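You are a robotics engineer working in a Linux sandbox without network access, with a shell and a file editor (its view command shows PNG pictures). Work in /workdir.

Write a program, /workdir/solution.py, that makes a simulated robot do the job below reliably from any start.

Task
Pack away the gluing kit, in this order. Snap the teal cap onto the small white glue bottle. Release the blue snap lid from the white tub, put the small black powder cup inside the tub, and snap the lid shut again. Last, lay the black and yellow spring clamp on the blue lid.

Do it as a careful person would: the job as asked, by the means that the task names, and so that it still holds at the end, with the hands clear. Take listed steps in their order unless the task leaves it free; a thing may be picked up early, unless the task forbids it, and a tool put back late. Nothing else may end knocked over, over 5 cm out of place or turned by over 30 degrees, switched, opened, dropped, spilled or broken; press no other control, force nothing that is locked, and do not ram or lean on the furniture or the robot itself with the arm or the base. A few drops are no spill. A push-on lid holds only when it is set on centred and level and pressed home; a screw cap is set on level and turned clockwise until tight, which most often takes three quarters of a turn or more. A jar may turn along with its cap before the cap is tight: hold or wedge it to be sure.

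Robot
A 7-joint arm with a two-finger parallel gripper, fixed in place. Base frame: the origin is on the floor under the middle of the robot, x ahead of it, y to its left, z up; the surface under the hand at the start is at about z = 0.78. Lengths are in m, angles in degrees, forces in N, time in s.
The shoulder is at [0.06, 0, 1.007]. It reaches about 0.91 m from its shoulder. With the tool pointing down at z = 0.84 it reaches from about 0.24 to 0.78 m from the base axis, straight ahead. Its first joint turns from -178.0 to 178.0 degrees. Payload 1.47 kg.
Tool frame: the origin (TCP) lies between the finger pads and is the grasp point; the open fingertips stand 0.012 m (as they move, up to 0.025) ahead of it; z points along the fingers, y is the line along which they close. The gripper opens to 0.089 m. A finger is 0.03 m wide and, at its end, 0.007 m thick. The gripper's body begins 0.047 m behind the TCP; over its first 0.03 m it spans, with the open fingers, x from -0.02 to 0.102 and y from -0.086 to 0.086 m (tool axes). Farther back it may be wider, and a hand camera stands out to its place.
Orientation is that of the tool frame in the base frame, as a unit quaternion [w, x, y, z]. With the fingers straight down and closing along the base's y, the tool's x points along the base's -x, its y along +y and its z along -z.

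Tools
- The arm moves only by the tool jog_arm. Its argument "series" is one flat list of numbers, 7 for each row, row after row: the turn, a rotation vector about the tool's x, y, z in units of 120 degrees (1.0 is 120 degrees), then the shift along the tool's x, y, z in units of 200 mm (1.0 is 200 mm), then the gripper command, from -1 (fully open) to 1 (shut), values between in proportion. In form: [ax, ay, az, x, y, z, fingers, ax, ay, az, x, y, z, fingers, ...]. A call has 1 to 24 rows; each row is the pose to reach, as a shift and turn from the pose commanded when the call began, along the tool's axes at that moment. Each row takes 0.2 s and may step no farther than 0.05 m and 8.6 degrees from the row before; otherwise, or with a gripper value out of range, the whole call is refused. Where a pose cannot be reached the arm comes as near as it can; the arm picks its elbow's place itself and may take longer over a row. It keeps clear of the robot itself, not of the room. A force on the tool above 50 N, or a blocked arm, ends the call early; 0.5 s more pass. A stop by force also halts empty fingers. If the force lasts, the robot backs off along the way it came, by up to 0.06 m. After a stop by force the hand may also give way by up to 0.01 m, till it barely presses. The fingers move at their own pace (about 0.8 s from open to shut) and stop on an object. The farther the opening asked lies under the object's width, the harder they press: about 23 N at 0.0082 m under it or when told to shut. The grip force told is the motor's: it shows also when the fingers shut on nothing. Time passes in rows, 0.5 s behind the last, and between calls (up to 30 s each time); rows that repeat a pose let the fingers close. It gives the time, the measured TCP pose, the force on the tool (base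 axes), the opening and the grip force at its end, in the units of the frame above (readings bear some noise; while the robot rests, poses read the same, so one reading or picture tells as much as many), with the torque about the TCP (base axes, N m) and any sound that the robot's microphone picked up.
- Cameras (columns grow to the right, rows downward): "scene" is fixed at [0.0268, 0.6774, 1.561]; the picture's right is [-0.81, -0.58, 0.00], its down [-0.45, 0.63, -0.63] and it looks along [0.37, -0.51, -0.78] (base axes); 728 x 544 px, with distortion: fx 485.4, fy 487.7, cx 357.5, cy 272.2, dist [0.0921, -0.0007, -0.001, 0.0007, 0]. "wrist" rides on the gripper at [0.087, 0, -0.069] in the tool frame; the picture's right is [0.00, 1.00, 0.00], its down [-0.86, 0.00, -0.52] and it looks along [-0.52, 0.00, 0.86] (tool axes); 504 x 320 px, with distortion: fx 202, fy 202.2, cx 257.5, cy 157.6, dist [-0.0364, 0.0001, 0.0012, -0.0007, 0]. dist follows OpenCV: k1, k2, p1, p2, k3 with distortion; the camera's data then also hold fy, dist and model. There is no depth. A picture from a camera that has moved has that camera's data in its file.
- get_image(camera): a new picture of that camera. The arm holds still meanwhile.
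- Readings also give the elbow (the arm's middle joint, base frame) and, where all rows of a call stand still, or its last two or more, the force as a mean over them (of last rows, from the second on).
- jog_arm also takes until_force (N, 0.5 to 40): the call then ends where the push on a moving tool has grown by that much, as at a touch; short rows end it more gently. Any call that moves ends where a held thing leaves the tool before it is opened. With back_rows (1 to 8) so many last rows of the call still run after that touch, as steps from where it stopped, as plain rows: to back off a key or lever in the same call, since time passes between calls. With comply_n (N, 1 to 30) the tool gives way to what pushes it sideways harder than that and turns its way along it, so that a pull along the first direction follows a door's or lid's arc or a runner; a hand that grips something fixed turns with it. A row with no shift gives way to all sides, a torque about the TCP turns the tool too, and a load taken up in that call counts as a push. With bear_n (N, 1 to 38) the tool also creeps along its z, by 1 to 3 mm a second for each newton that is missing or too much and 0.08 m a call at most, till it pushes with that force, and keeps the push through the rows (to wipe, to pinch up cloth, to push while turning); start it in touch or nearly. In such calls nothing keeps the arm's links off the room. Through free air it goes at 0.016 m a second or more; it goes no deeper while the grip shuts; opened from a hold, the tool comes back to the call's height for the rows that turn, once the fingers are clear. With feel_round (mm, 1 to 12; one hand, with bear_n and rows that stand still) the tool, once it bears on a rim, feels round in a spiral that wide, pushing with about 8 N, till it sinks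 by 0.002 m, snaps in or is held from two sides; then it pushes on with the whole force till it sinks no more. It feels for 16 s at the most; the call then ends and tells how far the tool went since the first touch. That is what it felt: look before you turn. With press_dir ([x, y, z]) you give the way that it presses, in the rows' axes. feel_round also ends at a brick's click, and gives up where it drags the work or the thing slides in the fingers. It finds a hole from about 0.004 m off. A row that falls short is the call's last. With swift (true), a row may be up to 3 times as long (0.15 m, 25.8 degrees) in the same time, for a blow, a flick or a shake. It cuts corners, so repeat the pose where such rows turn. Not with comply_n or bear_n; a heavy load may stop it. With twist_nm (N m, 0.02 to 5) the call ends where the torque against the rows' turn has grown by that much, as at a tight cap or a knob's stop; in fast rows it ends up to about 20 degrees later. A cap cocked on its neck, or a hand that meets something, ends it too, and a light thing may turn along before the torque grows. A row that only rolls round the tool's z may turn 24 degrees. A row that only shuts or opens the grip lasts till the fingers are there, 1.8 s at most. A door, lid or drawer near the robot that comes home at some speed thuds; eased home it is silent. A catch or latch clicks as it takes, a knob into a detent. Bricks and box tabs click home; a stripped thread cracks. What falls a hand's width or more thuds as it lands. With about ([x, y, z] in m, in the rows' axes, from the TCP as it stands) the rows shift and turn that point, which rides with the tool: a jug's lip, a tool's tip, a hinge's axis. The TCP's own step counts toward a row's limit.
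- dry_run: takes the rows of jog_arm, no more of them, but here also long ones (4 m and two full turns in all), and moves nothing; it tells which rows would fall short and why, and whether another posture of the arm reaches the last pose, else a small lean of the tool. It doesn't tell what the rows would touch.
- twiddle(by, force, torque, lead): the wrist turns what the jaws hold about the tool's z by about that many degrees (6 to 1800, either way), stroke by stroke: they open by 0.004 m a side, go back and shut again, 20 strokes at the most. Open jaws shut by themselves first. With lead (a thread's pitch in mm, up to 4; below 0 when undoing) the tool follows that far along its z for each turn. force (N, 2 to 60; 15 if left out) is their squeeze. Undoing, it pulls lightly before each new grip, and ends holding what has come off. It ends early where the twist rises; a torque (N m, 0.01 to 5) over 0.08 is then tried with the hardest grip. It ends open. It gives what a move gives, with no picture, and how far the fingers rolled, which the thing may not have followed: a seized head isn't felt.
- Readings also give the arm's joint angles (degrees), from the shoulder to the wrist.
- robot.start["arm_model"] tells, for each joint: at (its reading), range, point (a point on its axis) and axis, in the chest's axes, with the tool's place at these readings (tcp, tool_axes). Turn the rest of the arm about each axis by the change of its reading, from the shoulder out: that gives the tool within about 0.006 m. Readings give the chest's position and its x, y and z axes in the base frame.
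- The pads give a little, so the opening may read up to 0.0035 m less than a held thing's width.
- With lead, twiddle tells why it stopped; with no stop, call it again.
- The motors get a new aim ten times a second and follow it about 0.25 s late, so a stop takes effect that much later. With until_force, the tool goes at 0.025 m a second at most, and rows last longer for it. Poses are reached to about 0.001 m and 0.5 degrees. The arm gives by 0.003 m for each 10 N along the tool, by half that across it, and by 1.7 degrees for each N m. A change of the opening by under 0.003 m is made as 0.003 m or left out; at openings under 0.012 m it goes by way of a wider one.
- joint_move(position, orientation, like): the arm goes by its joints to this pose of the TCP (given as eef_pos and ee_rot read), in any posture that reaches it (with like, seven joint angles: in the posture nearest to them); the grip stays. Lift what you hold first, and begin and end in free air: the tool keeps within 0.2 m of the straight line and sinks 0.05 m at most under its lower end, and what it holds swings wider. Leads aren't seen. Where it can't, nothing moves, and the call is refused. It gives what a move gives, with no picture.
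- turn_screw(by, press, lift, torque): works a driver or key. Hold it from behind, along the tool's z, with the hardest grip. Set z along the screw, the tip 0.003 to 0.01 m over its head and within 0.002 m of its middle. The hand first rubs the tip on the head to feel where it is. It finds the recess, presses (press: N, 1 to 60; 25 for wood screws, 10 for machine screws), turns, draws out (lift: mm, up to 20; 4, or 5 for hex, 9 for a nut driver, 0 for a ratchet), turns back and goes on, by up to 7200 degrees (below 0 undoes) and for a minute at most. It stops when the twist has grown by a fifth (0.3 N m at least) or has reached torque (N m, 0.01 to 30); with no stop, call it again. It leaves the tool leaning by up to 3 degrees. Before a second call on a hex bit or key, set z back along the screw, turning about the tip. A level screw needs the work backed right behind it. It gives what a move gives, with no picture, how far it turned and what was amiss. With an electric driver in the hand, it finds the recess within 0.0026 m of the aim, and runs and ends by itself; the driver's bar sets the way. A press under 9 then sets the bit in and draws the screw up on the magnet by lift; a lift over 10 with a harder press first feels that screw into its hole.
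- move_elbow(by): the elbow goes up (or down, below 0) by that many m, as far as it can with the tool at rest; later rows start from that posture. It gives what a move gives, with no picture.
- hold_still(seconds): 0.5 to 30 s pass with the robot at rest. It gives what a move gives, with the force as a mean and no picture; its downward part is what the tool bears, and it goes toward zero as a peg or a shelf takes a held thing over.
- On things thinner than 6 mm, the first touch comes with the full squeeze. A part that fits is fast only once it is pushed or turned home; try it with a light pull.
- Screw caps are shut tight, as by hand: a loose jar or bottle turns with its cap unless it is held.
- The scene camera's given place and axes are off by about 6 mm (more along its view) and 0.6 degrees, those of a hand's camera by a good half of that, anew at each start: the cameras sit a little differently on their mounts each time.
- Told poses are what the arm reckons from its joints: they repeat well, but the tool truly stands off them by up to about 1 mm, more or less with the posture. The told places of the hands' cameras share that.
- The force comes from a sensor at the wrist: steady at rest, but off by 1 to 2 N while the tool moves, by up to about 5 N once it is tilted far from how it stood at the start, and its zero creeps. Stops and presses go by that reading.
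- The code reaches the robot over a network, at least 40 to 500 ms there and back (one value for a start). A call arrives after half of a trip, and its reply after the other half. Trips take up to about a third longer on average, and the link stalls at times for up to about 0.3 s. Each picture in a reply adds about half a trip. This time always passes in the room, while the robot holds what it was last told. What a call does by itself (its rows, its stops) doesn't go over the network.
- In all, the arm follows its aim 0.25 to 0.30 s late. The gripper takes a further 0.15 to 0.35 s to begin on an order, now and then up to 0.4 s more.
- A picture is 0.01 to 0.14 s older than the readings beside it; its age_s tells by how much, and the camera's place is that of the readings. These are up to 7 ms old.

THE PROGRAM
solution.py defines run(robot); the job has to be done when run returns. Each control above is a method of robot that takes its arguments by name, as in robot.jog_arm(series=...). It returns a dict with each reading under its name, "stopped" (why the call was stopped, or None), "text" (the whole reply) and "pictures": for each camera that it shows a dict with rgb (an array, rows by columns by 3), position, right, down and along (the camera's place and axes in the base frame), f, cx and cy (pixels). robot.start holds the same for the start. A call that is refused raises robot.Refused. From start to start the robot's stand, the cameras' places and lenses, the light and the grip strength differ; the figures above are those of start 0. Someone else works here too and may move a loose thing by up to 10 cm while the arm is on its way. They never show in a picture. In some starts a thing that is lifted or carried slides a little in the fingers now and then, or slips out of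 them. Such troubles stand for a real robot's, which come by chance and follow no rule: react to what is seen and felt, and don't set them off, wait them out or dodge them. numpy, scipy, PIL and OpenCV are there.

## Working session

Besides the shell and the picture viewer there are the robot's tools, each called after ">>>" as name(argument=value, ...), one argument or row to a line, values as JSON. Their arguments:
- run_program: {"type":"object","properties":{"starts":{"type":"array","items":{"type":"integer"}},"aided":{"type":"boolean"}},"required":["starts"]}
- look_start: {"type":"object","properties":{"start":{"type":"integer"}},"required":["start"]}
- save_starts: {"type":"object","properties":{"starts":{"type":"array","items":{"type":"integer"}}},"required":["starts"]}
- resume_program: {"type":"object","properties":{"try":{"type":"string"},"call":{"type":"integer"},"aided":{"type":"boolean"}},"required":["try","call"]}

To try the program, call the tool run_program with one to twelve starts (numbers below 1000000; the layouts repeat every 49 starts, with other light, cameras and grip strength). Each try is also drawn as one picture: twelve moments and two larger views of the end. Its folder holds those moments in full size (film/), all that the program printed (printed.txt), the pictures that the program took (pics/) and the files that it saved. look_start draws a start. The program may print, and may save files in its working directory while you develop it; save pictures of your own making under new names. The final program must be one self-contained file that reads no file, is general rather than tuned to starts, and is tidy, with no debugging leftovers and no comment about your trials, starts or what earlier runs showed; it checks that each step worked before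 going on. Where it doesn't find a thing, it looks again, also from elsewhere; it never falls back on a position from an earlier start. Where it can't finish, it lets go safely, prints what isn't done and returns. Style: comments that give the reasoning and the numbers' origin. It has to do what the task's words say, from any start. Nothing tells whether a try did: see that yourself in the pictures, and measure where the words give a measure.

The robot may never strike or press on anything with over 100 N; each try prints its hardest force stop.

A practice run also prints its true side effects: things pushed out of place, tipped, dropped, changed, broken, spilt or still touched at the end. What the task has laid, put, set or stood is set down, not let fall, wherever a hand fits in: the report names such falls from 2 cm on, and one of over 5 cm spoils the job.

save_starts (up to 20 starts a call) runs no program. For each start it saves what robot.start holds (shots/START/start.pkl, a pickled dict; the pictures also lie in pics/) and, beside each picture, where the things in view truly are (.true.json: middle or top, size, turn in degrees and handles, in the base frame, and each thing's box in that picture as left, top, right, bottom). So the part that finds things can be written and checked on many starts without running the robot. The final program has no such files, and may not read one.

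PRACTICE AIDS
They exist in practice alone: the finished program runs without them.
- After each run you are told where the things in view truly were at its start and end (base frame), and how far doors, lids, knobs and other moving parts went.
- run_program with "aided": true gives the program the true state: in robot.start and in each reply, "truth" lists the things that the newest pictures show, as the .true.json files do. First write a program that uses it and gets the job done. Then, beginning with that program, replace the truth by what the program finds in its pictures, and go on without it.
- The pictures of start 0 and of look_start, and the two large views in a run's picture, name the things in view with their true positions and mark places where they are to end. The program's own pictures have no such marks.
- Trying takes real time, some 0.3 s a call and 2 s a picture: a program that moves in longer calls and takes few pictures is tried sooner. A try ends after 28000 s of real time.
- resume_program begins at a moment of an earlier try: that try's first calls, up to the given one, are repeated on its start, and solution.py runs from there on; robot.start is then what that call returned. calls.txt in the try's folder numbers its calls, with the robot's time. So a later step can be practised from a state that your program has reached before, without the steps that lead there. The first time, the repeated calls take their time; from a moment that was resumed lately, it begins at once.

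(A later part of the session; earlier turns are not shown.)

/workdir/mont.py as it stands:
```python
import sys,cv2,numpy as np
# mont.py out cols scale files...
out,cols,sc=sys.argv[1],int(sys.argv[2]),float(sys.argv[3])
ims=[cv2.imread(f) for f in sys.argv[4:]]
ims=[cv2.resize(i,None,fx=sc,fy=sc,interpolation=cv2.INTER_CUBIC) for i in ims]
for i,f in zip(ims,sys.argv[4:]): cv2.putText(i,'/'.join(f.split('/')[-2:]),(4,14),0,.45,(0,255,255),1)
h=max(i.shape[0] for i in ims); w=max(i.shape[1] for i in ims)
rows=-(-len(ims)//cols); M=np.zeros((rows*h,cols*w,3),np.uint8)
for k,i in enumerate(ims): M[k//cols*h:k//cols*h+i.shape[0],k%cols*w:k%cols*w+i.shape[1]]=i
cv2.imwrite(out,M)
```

View /workdir/pics/a.png

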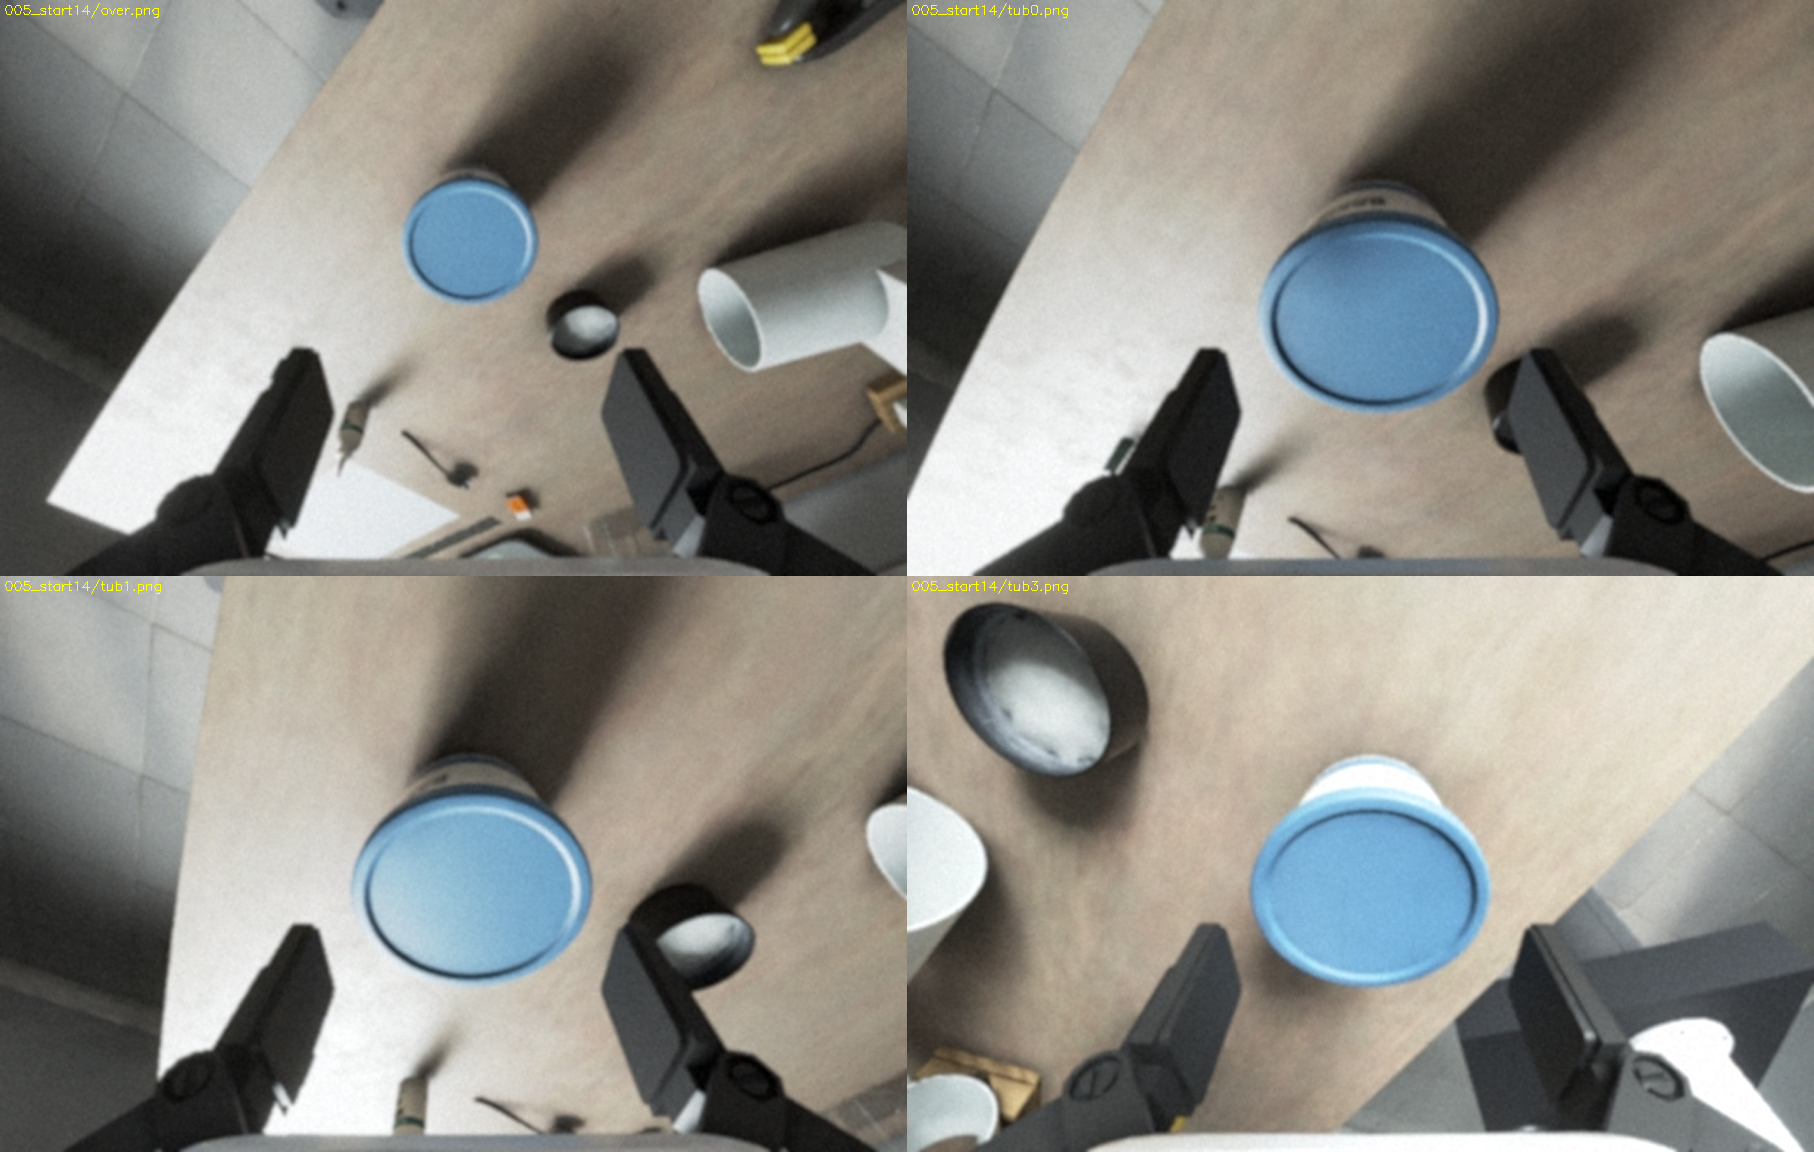

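```bash
cd /workdir; cat > lib0.py <<'E'
import numpy as np, cv2, pickle
from scipy.spatial.transform import Rotation as Rot
def quat2R(q): return Rot.from_quat([q[1],q[2],q[3],q[0]]).as_matrix()
def R2quat(R):
    q=Rot.from_matrix(R).as_quat(); return [float(x) for x in (q[3],q[0],q[1],q[2])]
DOWN=np.diag([-1.,1,-1])
def ori(yaw=0,pitch=0,roll=0):
    # yaw about base z; pitch>0 tips the fingers forward (away from the camera side)
    return Rot.from_euler('z',yaw,degrees=True).as_matrix()@Rot.from_euler('y',-pitch,degrees=True).as_matrix()@Rot.from_euler('x',roll,degrees=True).as_matrix()@DOWN
def dirv(yaw): return np.array([np.cos(np.radians(yaw)),np.sin(np.radians(yaw)),0])
Z=np.array([0,0,1.])
class Arm:
    def __init__(s,robot):
        s.r=robot; s.last=robot.start; s.g=s.gcmd(robot.start['grip_width']) if robot.start['grasp_force']<5 else 1.; s.n=0
        s.sync()
    def sync(s):
        s.p=np.array(s.last['eef_pos']); s.R=quat2R(s.last['ee_rot'])
    def gcmd(s,w): return float(np.clip(1-2*w/0.089,-1,1))
    def home(s,p,yaw):
        az=np.degrees(np.arctan2(p[1],p[0]-.06)); j7=(az-yaw)%360-180
        s.last=s.r.joint_move(position=[float(x) for x in p],orientation=R2quat(ori(yaw)),like=[float(az),0,0,100,0,85,float(j7)]); s.sync()
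    def go(s,p=None,R=None,w=None,step=0.045,ang=8,hold=0,**kw):
        p=s.p if p is None else np.array(p,float); R=s.R if R is None else R
        if w is not None: s.g=s.gcmd(w)
        rv=Rot.from_matrix(s.R.T@R).as_rotvec()
        n=int(max(1,np.ceil(np.linalg.norm(p-s.p)/step),np.ceil(np.degrees(np.linalg.norm(rv))/ang)))
        poses=[(s.p+(p-s.p)*i/n,s.R@Rot.from_rotvec(rv*i/n).as_matrix()) for i in range(1,n+1)]+[(p,R)]*hold
        return s.path(poses,**kw)
    def fine(s,p=None,R=None,**kw):
        p=s.p if p is None else np.array(p,float); R=s.R if R is None else R
        s.go(p,R,hold=1,**kw)
        for i in range(2):
            if np.linalg.norm(s.p-p)>.0003: s.go(p,R,hold=1)
    def grip(s,w):
        s.g=s.gcmd(w); s.last=s.r.jog_arm(series=[0,0,0,0,0,0,s.g]); s.sync()
    def path(s,poses,**kw):
        while poses:
            c,poses=poses[:24],poses[24:]
            ser=[]
            for p,R in c:
                ser+=list(np.degrees(Rot.from_matrix(s.R.T@R).as_rotvec())/120)+list(s.R.T@(p-s.p)/0.2)+[s.g]
            s.last=s.r.jog_arm(series=[float(x) for x in ser],**kw)
            s.sync()
            if s.last['stopped']: break
            if np.linalg.norm(s.p-c[-1][0])>.015: print('FELL SHORT',c[-1][0],s.last['text']); raise RuntimeError('short')
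            if poses: s.p,s.R=c[-1]
        return s.last
    def still(s,t=.5):
        s.last=s.r.hold_still(seconds=t); s.sync(); return np.array(s.last['wrist_force'])
    def show(s,tag=''):
        l=s.last
        extra=[x for x in l['text'].split('\n') if not x.startswith(('time_s','eef_pos','ee_rot','wrist_force','torque','grip_width','grasp_force','joint angles','elbow','chest','joints allow'))]
        print('--',tag,'t',l['time_s'],'p',l['eef_pos'],'q',l['ee_rot'],'F',l['wrist_force'],'T',l['torque'],'w',l['grip_width'],l['grasp_force'],'j',l['joint angles'],l['stopped'],extra)
    def pic(s,name,cam='wrist'):
        r=s.r.get_image(camera=cam); p=r['pictures'][cam]
        pickle.dump((p,{k:v for k,v in r.items() if k!='pictures'},{k:v for k,v in s.last.items() if k!='pictures'}),open(name+'.pkl','wb'))
        cv2.imwrite(name+'.png',p['rgb'][...,::-1])
        s.truth=r.get('truth')
        return p
    def tell(s,*names):
        for t in (s.last.get('truth') or []):
            if t['name'] in names: print('    ',t['name'],t['centre'],'tilt',t['tilt'],'yaw',t['yaw'],t['foot_top_z'])
E
cat lib0.py > solution.py; cat >> solution.py <<'E'
def run(robot):
    a=Arm(robot)
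    tub=np.array([.438,.226,.85]); cap=np.array([.608,.029,.8]); bot=np.array([.679,.099,.866]); cup=np.array([.544,.333,.81]); cl=np.array([.285,.495,.80])
    a.home([.42,.2,1.05],-45); a.show()
    a.pic('over')
    # tub from low angle: hand on the +y side looking toward -y
    y=-70
    a.go(tub+[0,0,.1],ori(y)); a.show()
    a.go(tub-dirv(y)*.065+[0,0,.1],ori(y,40)); a.show()
    a.go(tub-dirv(y)*.075+[0,0,.02],ori(y,40)); a.show(); a.pic('tub4')
    a.go(tub-dirv(y)*.075+[0,0,-.02],ori(y,60)); a.show(); a.pic('tub5')
    a.go(tub-dirv(y)*.075+[0,0,.12],ori(y,60));
    a.go(cup+[0,0,.17],ori(-45));
    a.go(cup+[0,0,.025],ori(-45)); a.pic('cup0'); a.show()
    a.go(cup+[0,0,.17],ori(-45));
    a.go(cl+[0,0,.18],ori(-45));
    a.go(cl+[0,0,.07],ori(-45)); a.pic('clamp0'); a.show()
    a.go(cl+[0,0,.07],ori(-135)); a.pic('clamp1'); a.show()
    a.go(cl+[0,0,.2],ori(-60));
    a.go(cap+[0,0,.2],ori(-60));
    a.go(cap+[0,0,.00],ori(-60)); a.pic('cap0'); a.show()
    a.go(cap+[0,0,.13],ori(-60));
    a.go(bot+[0,0,.06],ori(-60));
    a.go(bot+[0,0,.0],ori(-60)); a.pic('bot0'); a.show()
    a.go(bot+[0,0,-.02],ori(-60)); a.pic('bot1'); a.show()
    a.go(bot+[0,0,-.02],ori(-60,35)); a.pic('bot2'); a.show()
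    a.go(bot+[0,0,.1],ori(-60));
    for w in (.06,.04,.02,.012,0):
        a.grip(w); a.show(); a.pic('g%d'%(w*1000))
E
```

```text
(no output)
```

>>> run_program(
  starts=[14],
  aided=true,
)

```text
start 14: the program ran to its end; ended at 48 s after 41 calls; force stops 0; side effects: none; picture: runs/006_start14/film.png
truly, at the start (base frame, m): instant glue bottle middle [0.679, 0.099, 0.823], turned -45.0 degrees; soda tub middle [0.438, 0.226, 0.815], turned -45.0 degrees; small powder cup middle [0.544, 0.333, 0.796], turned -45.0 degrees; spring clamp middle [0.285, 0.495, 0.792], turned -45.0 degrees; tub lid middle [0.438, 0.226, 0.848], turned -45.0 degrees; glue cap middle [0.608, 0.029, 0.794], turned -45.0 degrees
truly, at the end (base frame, m): instant glue bottle middle [0.679, 0.099, 0.823], turned -45.0 degrees; soda tub middle [0.438, 0.226, 0.815], turned -45.0 degrees; spring clamp middle [0.285, 0.495, 0.792], turned -45.0 degrees; glue cap middle [0.608, 0.029, 0.794], turned -45.0 degrees; teaspoon middle [0.774, 0.188, 0.787], turned 37.0 degrees; paper sheet middle [0.958, 0.039, 0.78], its own corners [[0.778, 0.067, 0.78], [0.992, -0.139, 0.78], [1.138, 0.012, 0.78], [0.924, 0.218, 0.78]], 100% lying open; eraser middle [0.884, 0.304, 0.786], turned 25.0 degrees; steel ruler middle [1.082, 0.121, 0.78], turned -46.0 degrees; kitchen scale tare button middle [1.078, 0.222, 0.799], slid to -0.0 (shut 0.0, open 0.002)
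truly, parts that move: kitchen scale tare button slides from 0 (shut) to 2 (open) mm: -0 at the start, -0 to -0 on the way, -0 at the end
11.1, 107.5, -35.9, 80.1, -37.3] None []
--  t 11.5 p [0.4124, 0.2962, 0.8303] q [0.409, 0.497, 0.71, -0.286] F [0.0, 0.1, 0.1] T [0.05, 0.0, -0.08] w 0.0888 0.0 j [56.1, 39.0, 5.8, 96.9, -43.5, 93.7, -30.1] None []
--  t 16.8 p [0.544, 0.3322, 0.8356] q [0.003, 0.384, 0.923, 0.0] F [0.1, 0.0, 0.7] T [0.0, 0.0, -0.01] w 0.0888 0.0 j [25.4, 30.8, 10.8, 97.8, -7.3, 51.9, -95.6] None []
--  t 22.3 p [0.2855, 0.495, 0.8704] q [0.003, 0.382, 0.924, 0.0] F [-0.3, 0.1, 0.5] T [-0.01, -0.04, -0.01] w 0.0888 0.2 j [47.4, 21.1, 20.1, 107.5, -9.3, 53.0, -63.1] None []
--  t 25.4 p [0.2852, 0.4946, 0.8696] q [-0.002, 0.923, 0.384, -0.001] F [0.1, -0.1, 0.2] T [0.02, 0.02, -0.02] w 0.0888 0.1 j [57.8, 20.0, 8.4, 107.9, -3.4, 52.2, 22.5] None []
--  t 33.5 p [0.608, 0.0279, 0.801] q [0.0, 0.5, 0.866, -0.001] F [0.2, 0.3, 0.2] T [-0.03, 0.01, -0.02] w 0.0888 0.0 j [12.6, 27.7, -10.5, 109.2, 6.8, 43.7, -121.6] None []
--  t 37.2 p [0.6783, 0.1004, 0.8655] q [-0.002, 0.5, 0.866, 0.0] F [-0.2, 0.0, -0.1] T [0.0, -0.03, -0.01] w 0.0888 0.0 j [16.3, 36.4, -9.5, 83.2, 6.6, 61.1, -114.6] None []
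--  t 38.1 p [0.6795, 0.0987, 0.8471] q [0.0, 0.5, 0.866, 0.001] F [0.3, -0.1, 0.1] T [0.03, 0.02, 0.0] w 0.0888 0.0 j [15.9, 37.6, -9.2, 84.5, 6.7, 58.4, -114.9] None []
--  t 39.9 p [0.6785, 0.0987, 0.8453] q [0.26, 0.477, 0.826, -0.149] F [-0.4, 0.2, 0.2] T [0.03, -0.04, -0.03] w 0.0888 0.0 j [42.4, 37.8, -29.4, 96.9, -24.2, 44.8, -83.7] None []
--  t 43.0 p [0.6796, 0.0991, 0.9659] q [0.0, 0.501, 0.866, -0.002] F [-0.3, 0.1, 0.0] T [-0.01, -0.03, -0.01] w 0.0601 0.0 j [18.3, 32.9, -13.4, 72.6, 7.3, 75.4, -114.8] None ['mean force: [-0.12, 0.05, 0.04]']
--  t 44.3 p [0.6796, 0.0992, 0.9658] q [0.0, 0.501, 0.866, -0.002] F [-0.3, 0.1, -0.1] T [-0.01, -0.03, -0.02] w 0.0399 0.0 j [18.3, 32.9, -13.4, 72.6, 7.3, 75.4, -114.8] None ['mean force: [-0.19, 0.05, 0.07]']
--  t 45.8 p [0.6796, 0.0991, 0.9658] q [0.0, 0.501, 0.866, -0.002] F [-0.2, 0.1, -0.1] T [-0.01, -0.02, -0.01] w 0.0199 0.1 j [18.3, 32.9, -13.4, 72.6, 7.3, 75.4, -114.8] None ['mean force: [-0.17, 0.07, 0.08]']
--  t 47.0 p [0.6796, 0.0992, 0.9658] q [0.0, 0.501, 0.866, -0.002] F [-0.2, 0.2, 0.2] T [-0.02, -0.03, -0.02] w 0.012 0.1 j [18.3, 32.9, -13.4, 72.6, 7.3, 75.4, -114.8] None ['mean force: [-0.18, 0.06, 0.09]']
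--  t 48.3 p [0.6796, 0.0992, 0.9658] q [0.0, 0.501, 0.866, -0.002] F [-0.3, 0.0, 0.0] T [0.01, -0.03, -0.02] w 0.0 22.4 j [18.3, 32.9, -13.4, 72.6, 7.3, 75.4, -114.8] None ['mean force: [-0.18, 0.02, 0.08]']
```

```bash
cd /workdir; python3 mont.py pics/a.png 2 1.9 runs/006_start14/{tub4,tub5,cup0,cap0,clamp0,clamp1}.png;  python3 mont.py pics/b.png 2 1.9 runs/006_start14/{bot0,bot1,bot2,g40,g12,g0}.png
```

```text
(no output)
```

View /workdir/pics/a.png

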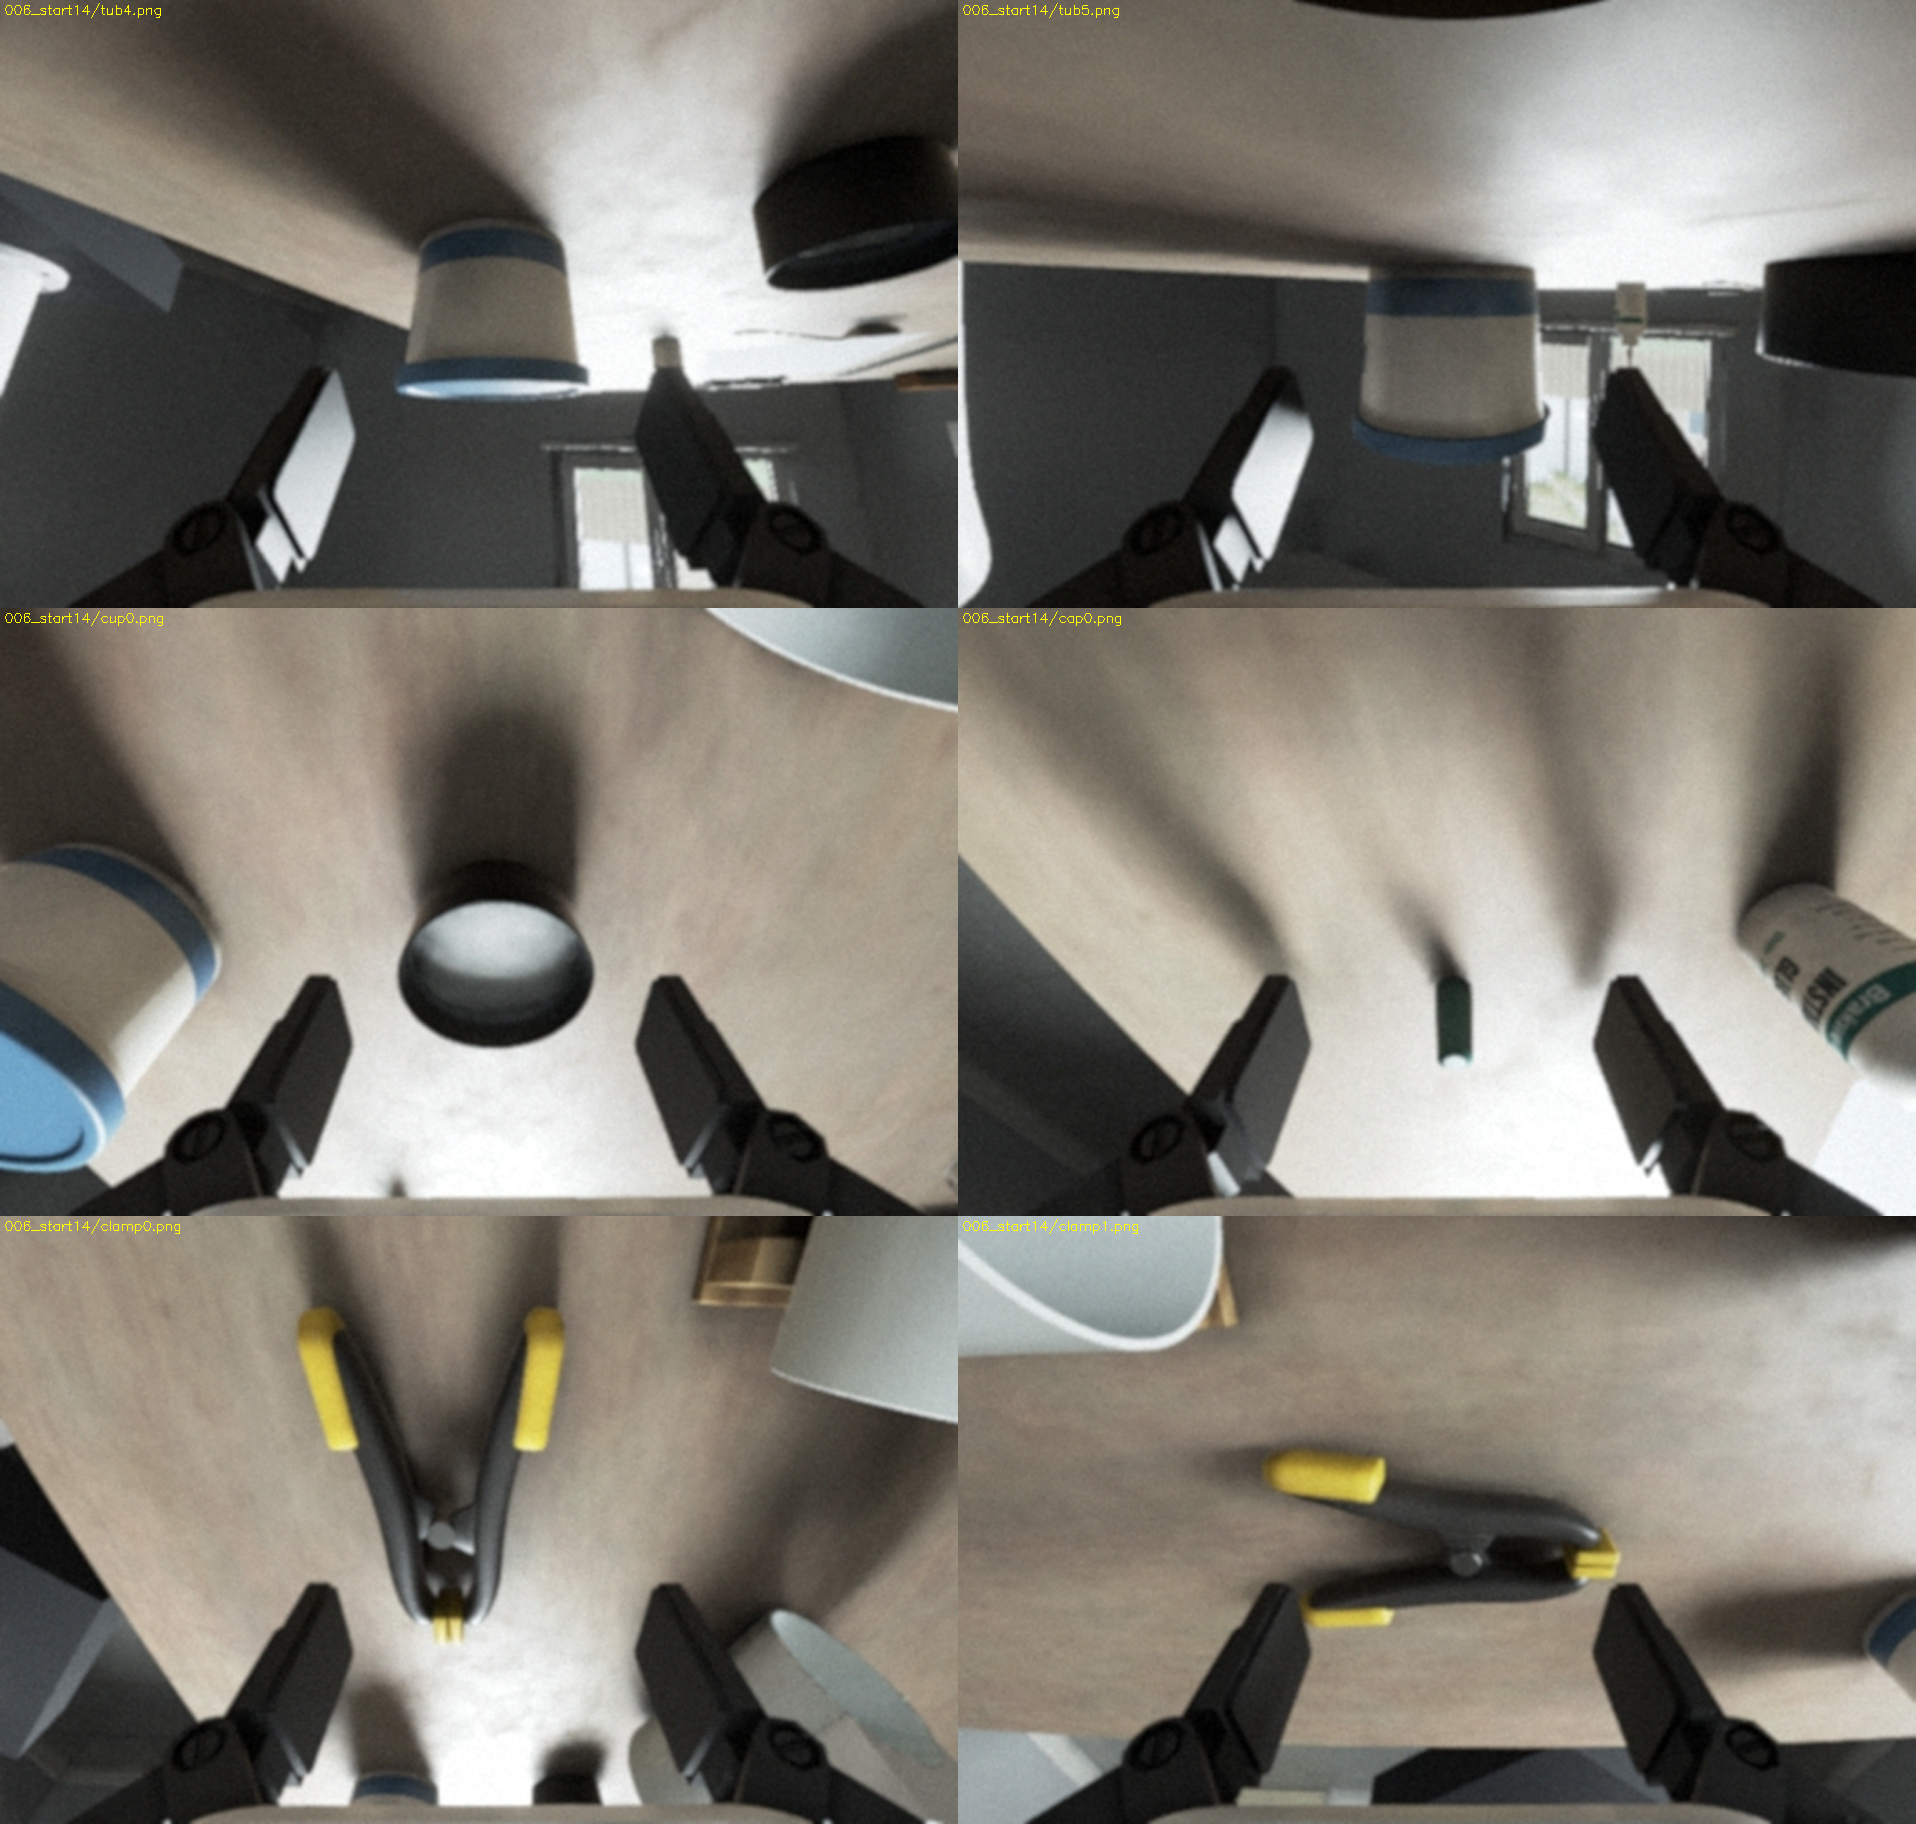

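View /workdir/pics/b.png

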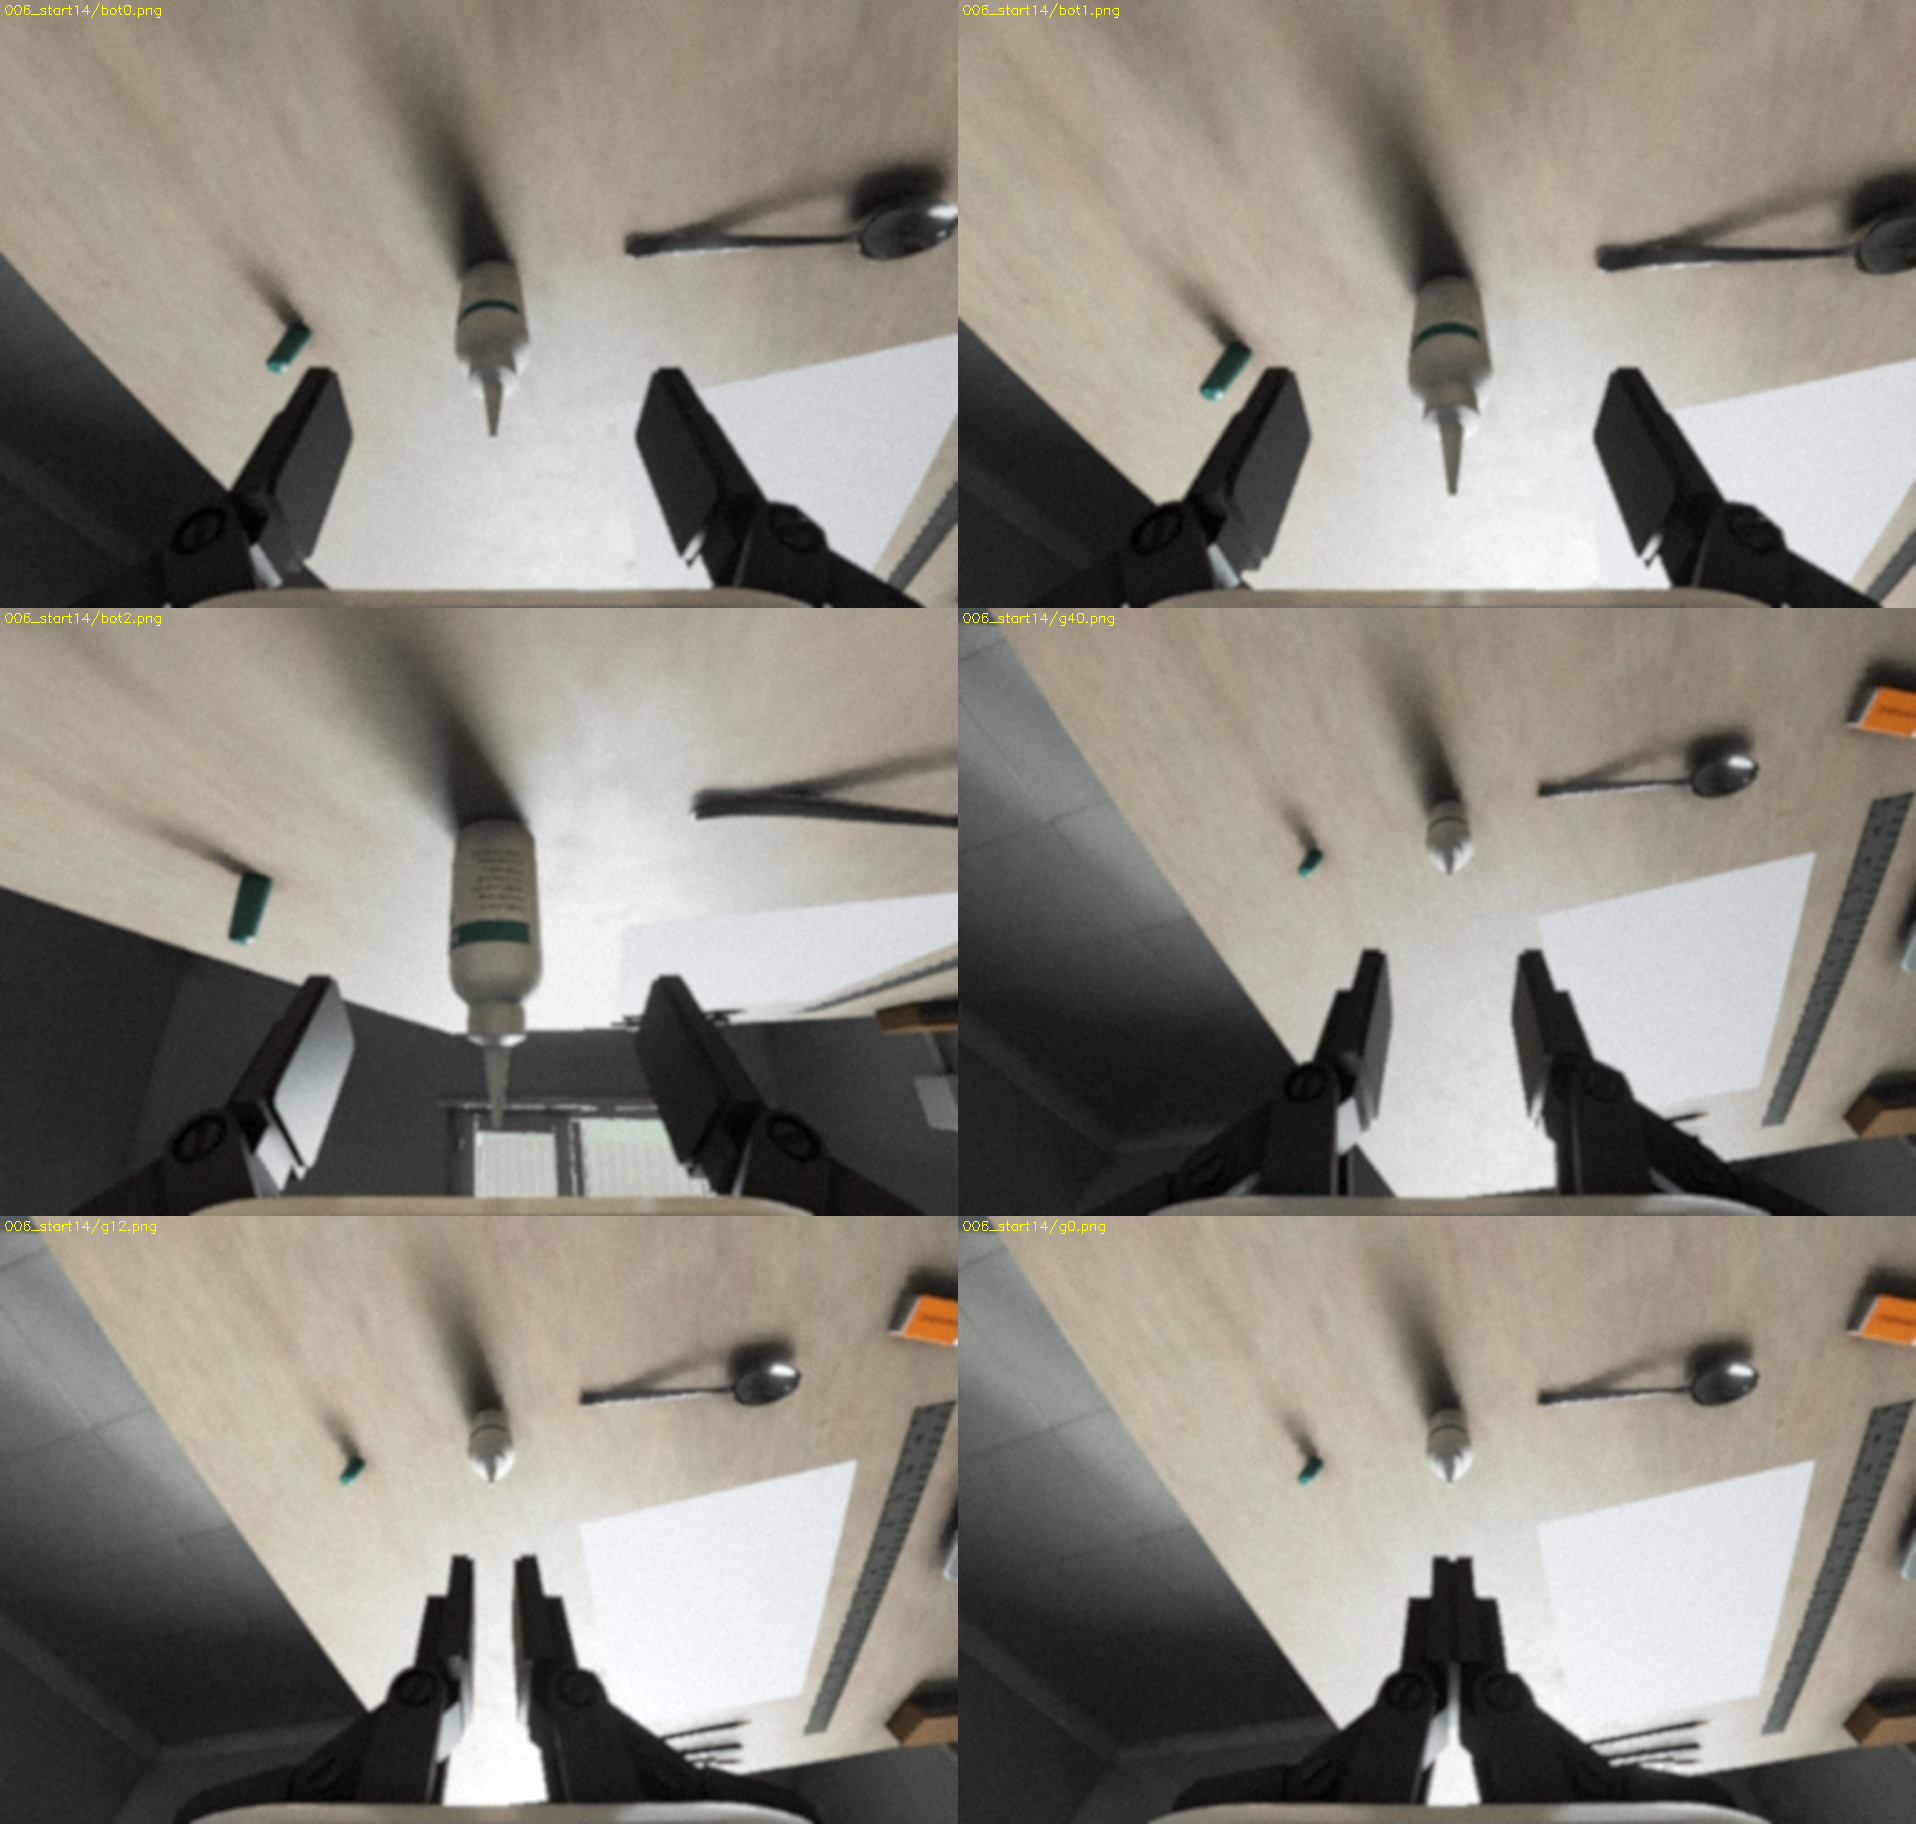

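```bash
cd /workdir; cat lib0.py > solution.py; cat >> solution.py <<'E'
def touch(a,d,f=2,step=.002):
    a.go(a.p+d,step=step,until_force=f); F=a.still()
    a.show('touch'); return a.p.copy(),F
def run(robot):
    a=Arm(robot)
    tub=np.array([.4384,.2263,0]); y=-45
    a.home([.42,.2,1.05],y); a.grip(0)
    a.go(tub+[.1,-.05,.92],ori(y)); a.fine(tub+[.1,-.05,.815],ori(y)); touch(a,-Z*.02)
    a.go(a.p+Z*.1)
    a.go(tub+Z*.9); a.fine(tub+Z*.885,ori(y)); touch(a,-Z*.02)
    v=dirv(y+90)
    for r in (.025,.030,.034,.042):
        a.go(a.p+Z*.008); a.fine(tub+Z*.883+v*r,ori(y)); touch(a,-Z*.02); print(r)
    a.go(a.p+Z*.01); a.grip(.022)
    a.fine(tub+Z*.883+v*.041,ori(y)); p,F=touch(a,-Z*.02)
    a.go(a.p+Z*.001); a.pic('p0'); a.grip(0); a.still(); a.show('pinch'); a.pic('p1'); a.tell('soda tub','tub lid')
    for i in range(8):
        a.go(a.p+Z*.002); a.still(); a.show('lift'); a.pic('l%d'%i); a.tell('soda tub','tub lid')
    a.pic('s','scene')
E
```

```text
(no output)
```

>>> run_program(
  starts=[14],
  aided=true,
)

```text
start 14: the program ran to its end; ended at 75 s after 76 calls; force stops 0; side effects: none; picture: runs/007_start14/film.png
truly, at the start (base frame, m): instant glue bottle middle [0.679, 0.099, 0.823], turned -45.0 degrees; soda tub middle [0.438, 0.226, 0.815], turned -45.0 degrees; small powder cup middle [0.544, 0.333, 0.796], turned -45.0 degrees; spring clamp middle [0.285, 0.495, 0.792], turned -45.0 degrees; tub lid middle [0.438, 0.226, 0.848], turned -45.0 degrees; glue cap middle [0.608, 0.029, 0.794], turned -45.0 degrees
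truly, at the end (base frame, m): instant glue bottle middle [0.679, 0.099, 0.823], turned -45.0 degrees; soda tub middle [0.439, 0.227, 0.815], turned -45.0 degrees; small powder cup middle [0.544, 0.333, 0.796], turned -45.0 degrees; tub lid middle [0.439, 0.227, 0.848], turned -45.0 degrees; pipe lamp body middle [0.494, 0.508, 0.836], turned -69.0 degrees; glue cap middle [0.608, 0.029, 0.794], turned -45.0 degrees; teaspoon middle [0.774, 0.188, 0.787], turned 37.0 degrees; eraser middle [0.884, 0.304, 0.786], turned 25.0 degrees
 0.848] tilt 0 yaw -45.0 [0.843, 0.853]
-- lift t 63.6 p [0.4673, 0.2558, 0.8831] q [-0.001, 0.383, 0.924, -0.001] F [-0.3, -0.1, -0.3] T [0.01, -0.06, -0.02] w 0.0 22.6 j [33.9, 7.9, -1.9, 121.9, 0.4, 50.2, -103.0] None ['mean force: [-0.24, -0.01, -0.12]']
     soda tub [0.439, 0.227, 0.815] tilt 0 yaw -45.0 [0.78, 0.849]
     tub lid [0.439, 0.227, 0.848] tilt 0 yaw -45.0 [0.843, 0.853]
-- lift t 65.5 p [0.4672, 0.2557, 0.8849] q [-0.001, 0.383, 0.924, -0.001] F [-0.5, 0.0, -0.2] T [0.0, -0.07, -0.02] w 0.0 22.7 j [33.9, 7.8, -1.9, 121.8, 0.4, 50.5, -103.0] None ['mean force: [-0.44, 0.02, -0.06]']
     soda tub [0.439, 0.227, 0.815] tilt 0 yaw -45.0 [0.78, 0.849]
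     tub lid [0.439, 0.227, 0.848] tilt 0 yaw -45.0 [0.843, 0.853]
-- lift t 67.4 p [0.4669, 0.2556, 0.8871] q [-0.001, 0.383, 0.924, -0.001] F [-0.4, 0.0, 0.0] T [0.0, -0.06, -0.02] w 0.0 22.7 j [33.9, 7.6, -1.8, 121.6, 0.4, 50.8, -103.0] None ['mean force: [-0.31, 0.02, -0.09]']
     soda tub [0.439, 0.227, 0.815] tilt 0 yaw -45.0 [0.78, 0.849]
     tub lid [0.439, 0.227, 0.848] tilt 0 yaw -45.0 [0.843, 0.853]
-- lift t 69.3 p [0.4669, 0.2557, 0.8889] q [-0.001, 0.383, 0.924, -0.001] F [-0.3, -0.1, -0.1] T [0.02, -0.03, -0.01] w 0.0 23.0 j [33.9, 7.4, -1.8, 121.5, 0.4, 51.2, -103.0] None ['mean force: [-0.28, -0.1, -0.15]']
     soda tub [0.439, 0.227, 0.815] tilt 0 yaw -45.0 [0.78, 0.849]
     tub lid [0.439, 0.227, 0.848] tilt 0 yaw -45.0 [0.843, 0.853]
-- lift t 71.4 p [0.4671, 0.2556, 0.891] q [-0.001, 0.383, 0.924, -0.001] F [-0.4, 0.0, 0.0] T [-0.01, -0.06, -0.02] w 0.0 22.8 j [33.9, 7.2, -1.8, 121.4, 0.4, 51.5, -103.0] None ['mean force: [-0.28, -0.09, -0.19]']
     soda tub [0.439, 0.227, 0.815] tilt 0 yaw -45.0 [0.78, 0.849]
     tub lid [0.439, 0.227, 0.848] tilt 0 yaw -45.0 [0.843, 0.853]
-- lift t 73.3 p [0.4669, 0.2556, 0.8929] q [-0.001, 0.383, 0.924, -0.001] F [-0.3, -0.2, 0.1] T [0.02, -0.04, -0.02] w 0.0 22.5 j [33.9, 7.1, -1.8, 121.2, 0.4, 51.8, -103.0] None ['mean force: [-0.15, -0.08, -0.07]']
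     soda tub [0.439, 0.227, 0.815] tilt 0 yaw -45.0 [0.78, 0.849]
     tub lid [0.439, 0.227, 0.848] tilt 0 yaw -45.0 [0.843, 0.853]
-- lift t 75.2 p [0.4671, 0.2557, 0.8949] q [-0.001, 0.383, 0.924, -0.001] F [-0.2, -0.1, -0.3] T [0.01, -0.03, -0.01] w 0.0 22.3 j [33.8, 6.9, -1.8, 121.1, 0.4, 52.1, -103.0] None ['mean force: [-0.19, -0.13, -0.16]']
     soda tub [0.439, 0.227, 0.815] tilt 0 yaw -45.0 [0.78, 0.849]
     tub lid [0.439, 0.227, 0.848] tilt 0 yaw -45.0 [0.843, 0.853]
```

```bash
cd /workdir; cat $(ls -d runs/* | tail -1)/printed.txt | sed 's/ j \[[^]]*\]//'
```

```text
-- touch t 15.3 p [0.5385, 0.1756, 0.8041] q [0.0, 0.383, 0.924, 0.001] F [-0.1, -0.3, 0.2] T [0.04, 0.01, -0.01] w 0.0 22.5 None ['mean force: [-0.19, -0.23, 0.29]']
-- touch t 23.4 p [0.4381, 0.226, 0.8772] q [0.002, 0.379, 0.926, -0.001] F [0.0, -0.4, 0.1] T [0.06, 0.0, -0.01] w 0.0 21.6 None ['mean force: [0.06, -0.13, 0.38]']
-- touch t 29.7 p [0.4568, 0.2443, 0.8771] q [-0.001, 0.384, 0.923, 0.0] F [0.2, -0.3, 0.5] T [0.06, 0.02, -0.01] w 0.0 22.2 None ['mean force: [0.07, -0.17, 0.45]']
0.025
-- touch t 36.0 p [0.4598, 0.248, 0.8772] q [-0.001, 0.384, 0.923, 0.0] F [-0.2, -0.2, 0.3] T [0.0, -0.02, -0.01] w 0.0 21.9 None ['mean force: [-0.11, -0.14, 0.53]']
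0.03
-- touch t 42.4 p [0.4628, 0.2506, 0.8771] q [0.0, 0.384, 0.923, 0.004] F [-0.4, -0.1, 0.4] T [0.0, -0.05, -0.01] w 0.0 22.5 None ['mean force: [-0.33, -0.08, 0.51]']
0.034
-- touch t 48.8 p [0.4684, 0.2554, 0.8773] q [-0.001, 0.384, 0.923, 0.0] F [0.0, 0.0, 0.5] T [-0.03, 0.0, -0.01] w 0.0 22.2 None ['mean force: [-0.09, 0.04, 0.67]']
0.042
-- touch t 56.5 p [0.4671, 0.2555, 0.8782] q [-0.001, 0.383, 0.924, -0.001] F [0.0, -0.1, 0.4] T [-0.01, 0.0, -0.01] w 0.0221 0.5 None ['mean force: [-0.08, -0.1, 0.45]']
-- pinch t 59.7 p [0.4671, 0.2557, 0.8791] q [-0.001, 0.383, 0.924, -0.001] F [-0.1, 0.0, 0.1] T [0.0, -0.02, -0.02] w 0.0 23.0 None ['mean force: [-0.16, 0.08, 0.11]']
     soda tub [0.439, 0.227, 0.815] tilt 0 yaw -45.0 [0.78, 0.849]
     tub lid [0.439, 0.227, 0.848] tilt 0 yaw -45.0 [0.843, 0.853]
-- lift t 61.7 p [0.4669, 0.2556, 0.8811] q [-0.001, 0.383, 0.924, -0.001] F [-0.3, 0.1, 0.1] T [-0.02, -0.05, -0.02] w 0.0 22.7 None ['mean force: [-0.3, 0.01, 0.08]']
     soda tub [0.439, 0.227, 0.815] tilt 0 yaw -45.0 [0.78, 0.849]
     tub lid [0.439, 0.227, 0.848] tilt 0 yaw -45.0 [0.843, 0.853]
-- lift t 63.6 p [0.4673, 0.2558, 0.8831] q [-0.001, 0.383, 0.924, -0.001] F [-0.3, -0.1, -0.3] T [0.01, -0.06, -0.02] w 0.0 22.6 None ['mean force: [-0.24, -0.01, -0.12]']
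     soda tub [0.439, 0.227, 0.815] tilt 0 yaw -45.0 [0.78, 0.849]
     tub lid [0.439, 0.227, 0.848] tilt 0 yaw -45.0 [0.843, 0.853]
-- lift t 65.5 p [0.4672, 0.2557, 0.8849] q [-0.001, 0.383, 0.924, -0.001] F [-0.5, 0.0, -0.2] T [0.0, -0.07, -0.02] w 0.0 22.7 None ['mean force: [-0.44, 0.02, -0.06]']
     soda tub [0.439, 0.227, 0.815] tilt 0 yaw -45.0 [0.78, 0.849]
     tub lid [0.439, 0.227, 0.848] tilt 0 yaw -45.0 [0.843, 0.853]
-- lift t 67.4 p [0.4669, 0.2556, 0.8871] q [-0.001, 0.383, 0.924, -0.001] F [-0.4, 0.0, 0.0] T [0.0, -0.06, -0.02] w 0.0 22.7 None ['mean force: [-0.31, 0.02, -0.09]']
     soda tub [0.439, 0.227, 0.815] tilt 0 yaw -45.0 [0.78, 0.849]
     tub lid [0.439, 0.227, 0.848] tilt 0 yaw -45.0 [0.843, 0.853]
-- lift t 69.3 p [0.4669, 0.2557, 0.8889] q [-0.001, 0.383, 0.924, -0.001] F [-0.3, -0.1, -0.1] T [0.02, -0.03, -0.01] w 0.0 23.0 None ['mean force: [-0.28, -0.1, -0.15]']
     soda tub [0.439, 0.227, 0.815] tilt 0 yaw -45.0 [0.78, 0.849]
     tub lid [0.439, 0.227, 0.848] tilt 0 yaw -45.0 [0.843, 0.853]
-- lift t 71.4 p [0.4671, 0.2556, 0.891] q [-0.001, 0.383, 0.924, -0.001] F [-0.4, 0.0, 0.0] T [-0.01, -0.06, -0.02] w 0.0 22.8 None ['mean force: [-0.28, -0.09, -0.19]']
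     soda tub [0.439, 0.227, 0.815] tilt 0 yaw -45.0 [0.78, 0.849]
     tub lid [0.439, 0.227, 0.848] tilt 0 yaw -45.0 [0.843, 0.853]
-- lift t 73.3 p [0.4669, 0.2556, 0.8929] q [-0.001, 0.383, 0.924, -0.001] F [-0.3, -0.2, 0.1] T [0.02, -0.04, -0.02] w 0.0 22.5 None ['mean force: [-0.15, -0.08, -0.07]']
     soda tub [0.439, 0.227, 0.815] tilt 0 yaw -45.0 [0.78, 0.849]
     tub lid [0.439, 0.227, 0.848] tilt 0 yaw -45.0 [0.843, 0.853]
-- lift t 75.2 p [0.4671, 0.2557, 0.8949] q [-0.001, 0.383, 0.924, -0.001] F [-0.2, -0.1, -0.3] T [0.01, -0.03, -0.01] w 0.0 22.3 None ['mean force: [-0.19, -0.13, -0.16]']
     soda tub [0.439, 0.227, 0.815] tilt 0 yaw -45.0 [0.78, 0.849]
     tub lid [0.439, 0.227, 0.848] tilt 0 yaw -45.0 [0.843, 0.853]
```

```bash
cd /workdir; cat > last.sh <<'E'
#!/bin/bash
cat $(ls -d /workdir/runs/* | tail -${1:-1} | head -1)/printed.txt | sed 's/ j \[[^]]*\]//; s/None \[\]//; s/None \[.mean force/[mean/'
E
chmod +x last.sh; cat lib0.py > solution.py; cat >> solution.py <<'E'
def touch(a,d,f=2,step=.002):
    a.go(a.p+d,step=step,until_force=f); a.show('stop');F=a.still()
    a.show('touch'); return a.p.copy(),F
def run(robot):
    a=Arm(robot)
    tub=np.array([.4384,.2263,0]); y=-45
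    a.home([.42,.2,1.05],y)
    a.go(tub+Z*.9); a.fine(tub+Z*.872,ori(y)); touch(a,-Z*.02); a.pic('p0'); a.tell('soda tub','tub lid')
    for i in range(6):
        a.go(a.p-Z*.0015); a.still(); a.show('down'); a.pic('d%d'%i); a.tell('soda tub','tub lid')
        if a.last['wrist_force'][2]>35: break
    a.grip(0); a.still(); a.show('grip')
    for i in range(8):
        a.go(a.p+Z*.003); a.still(); a.show('lift'); a.pic('l%d'%i); a.tell('soda tub','tub lid')
    a.pic('s','scene')
E
```

```text
(no output)
```

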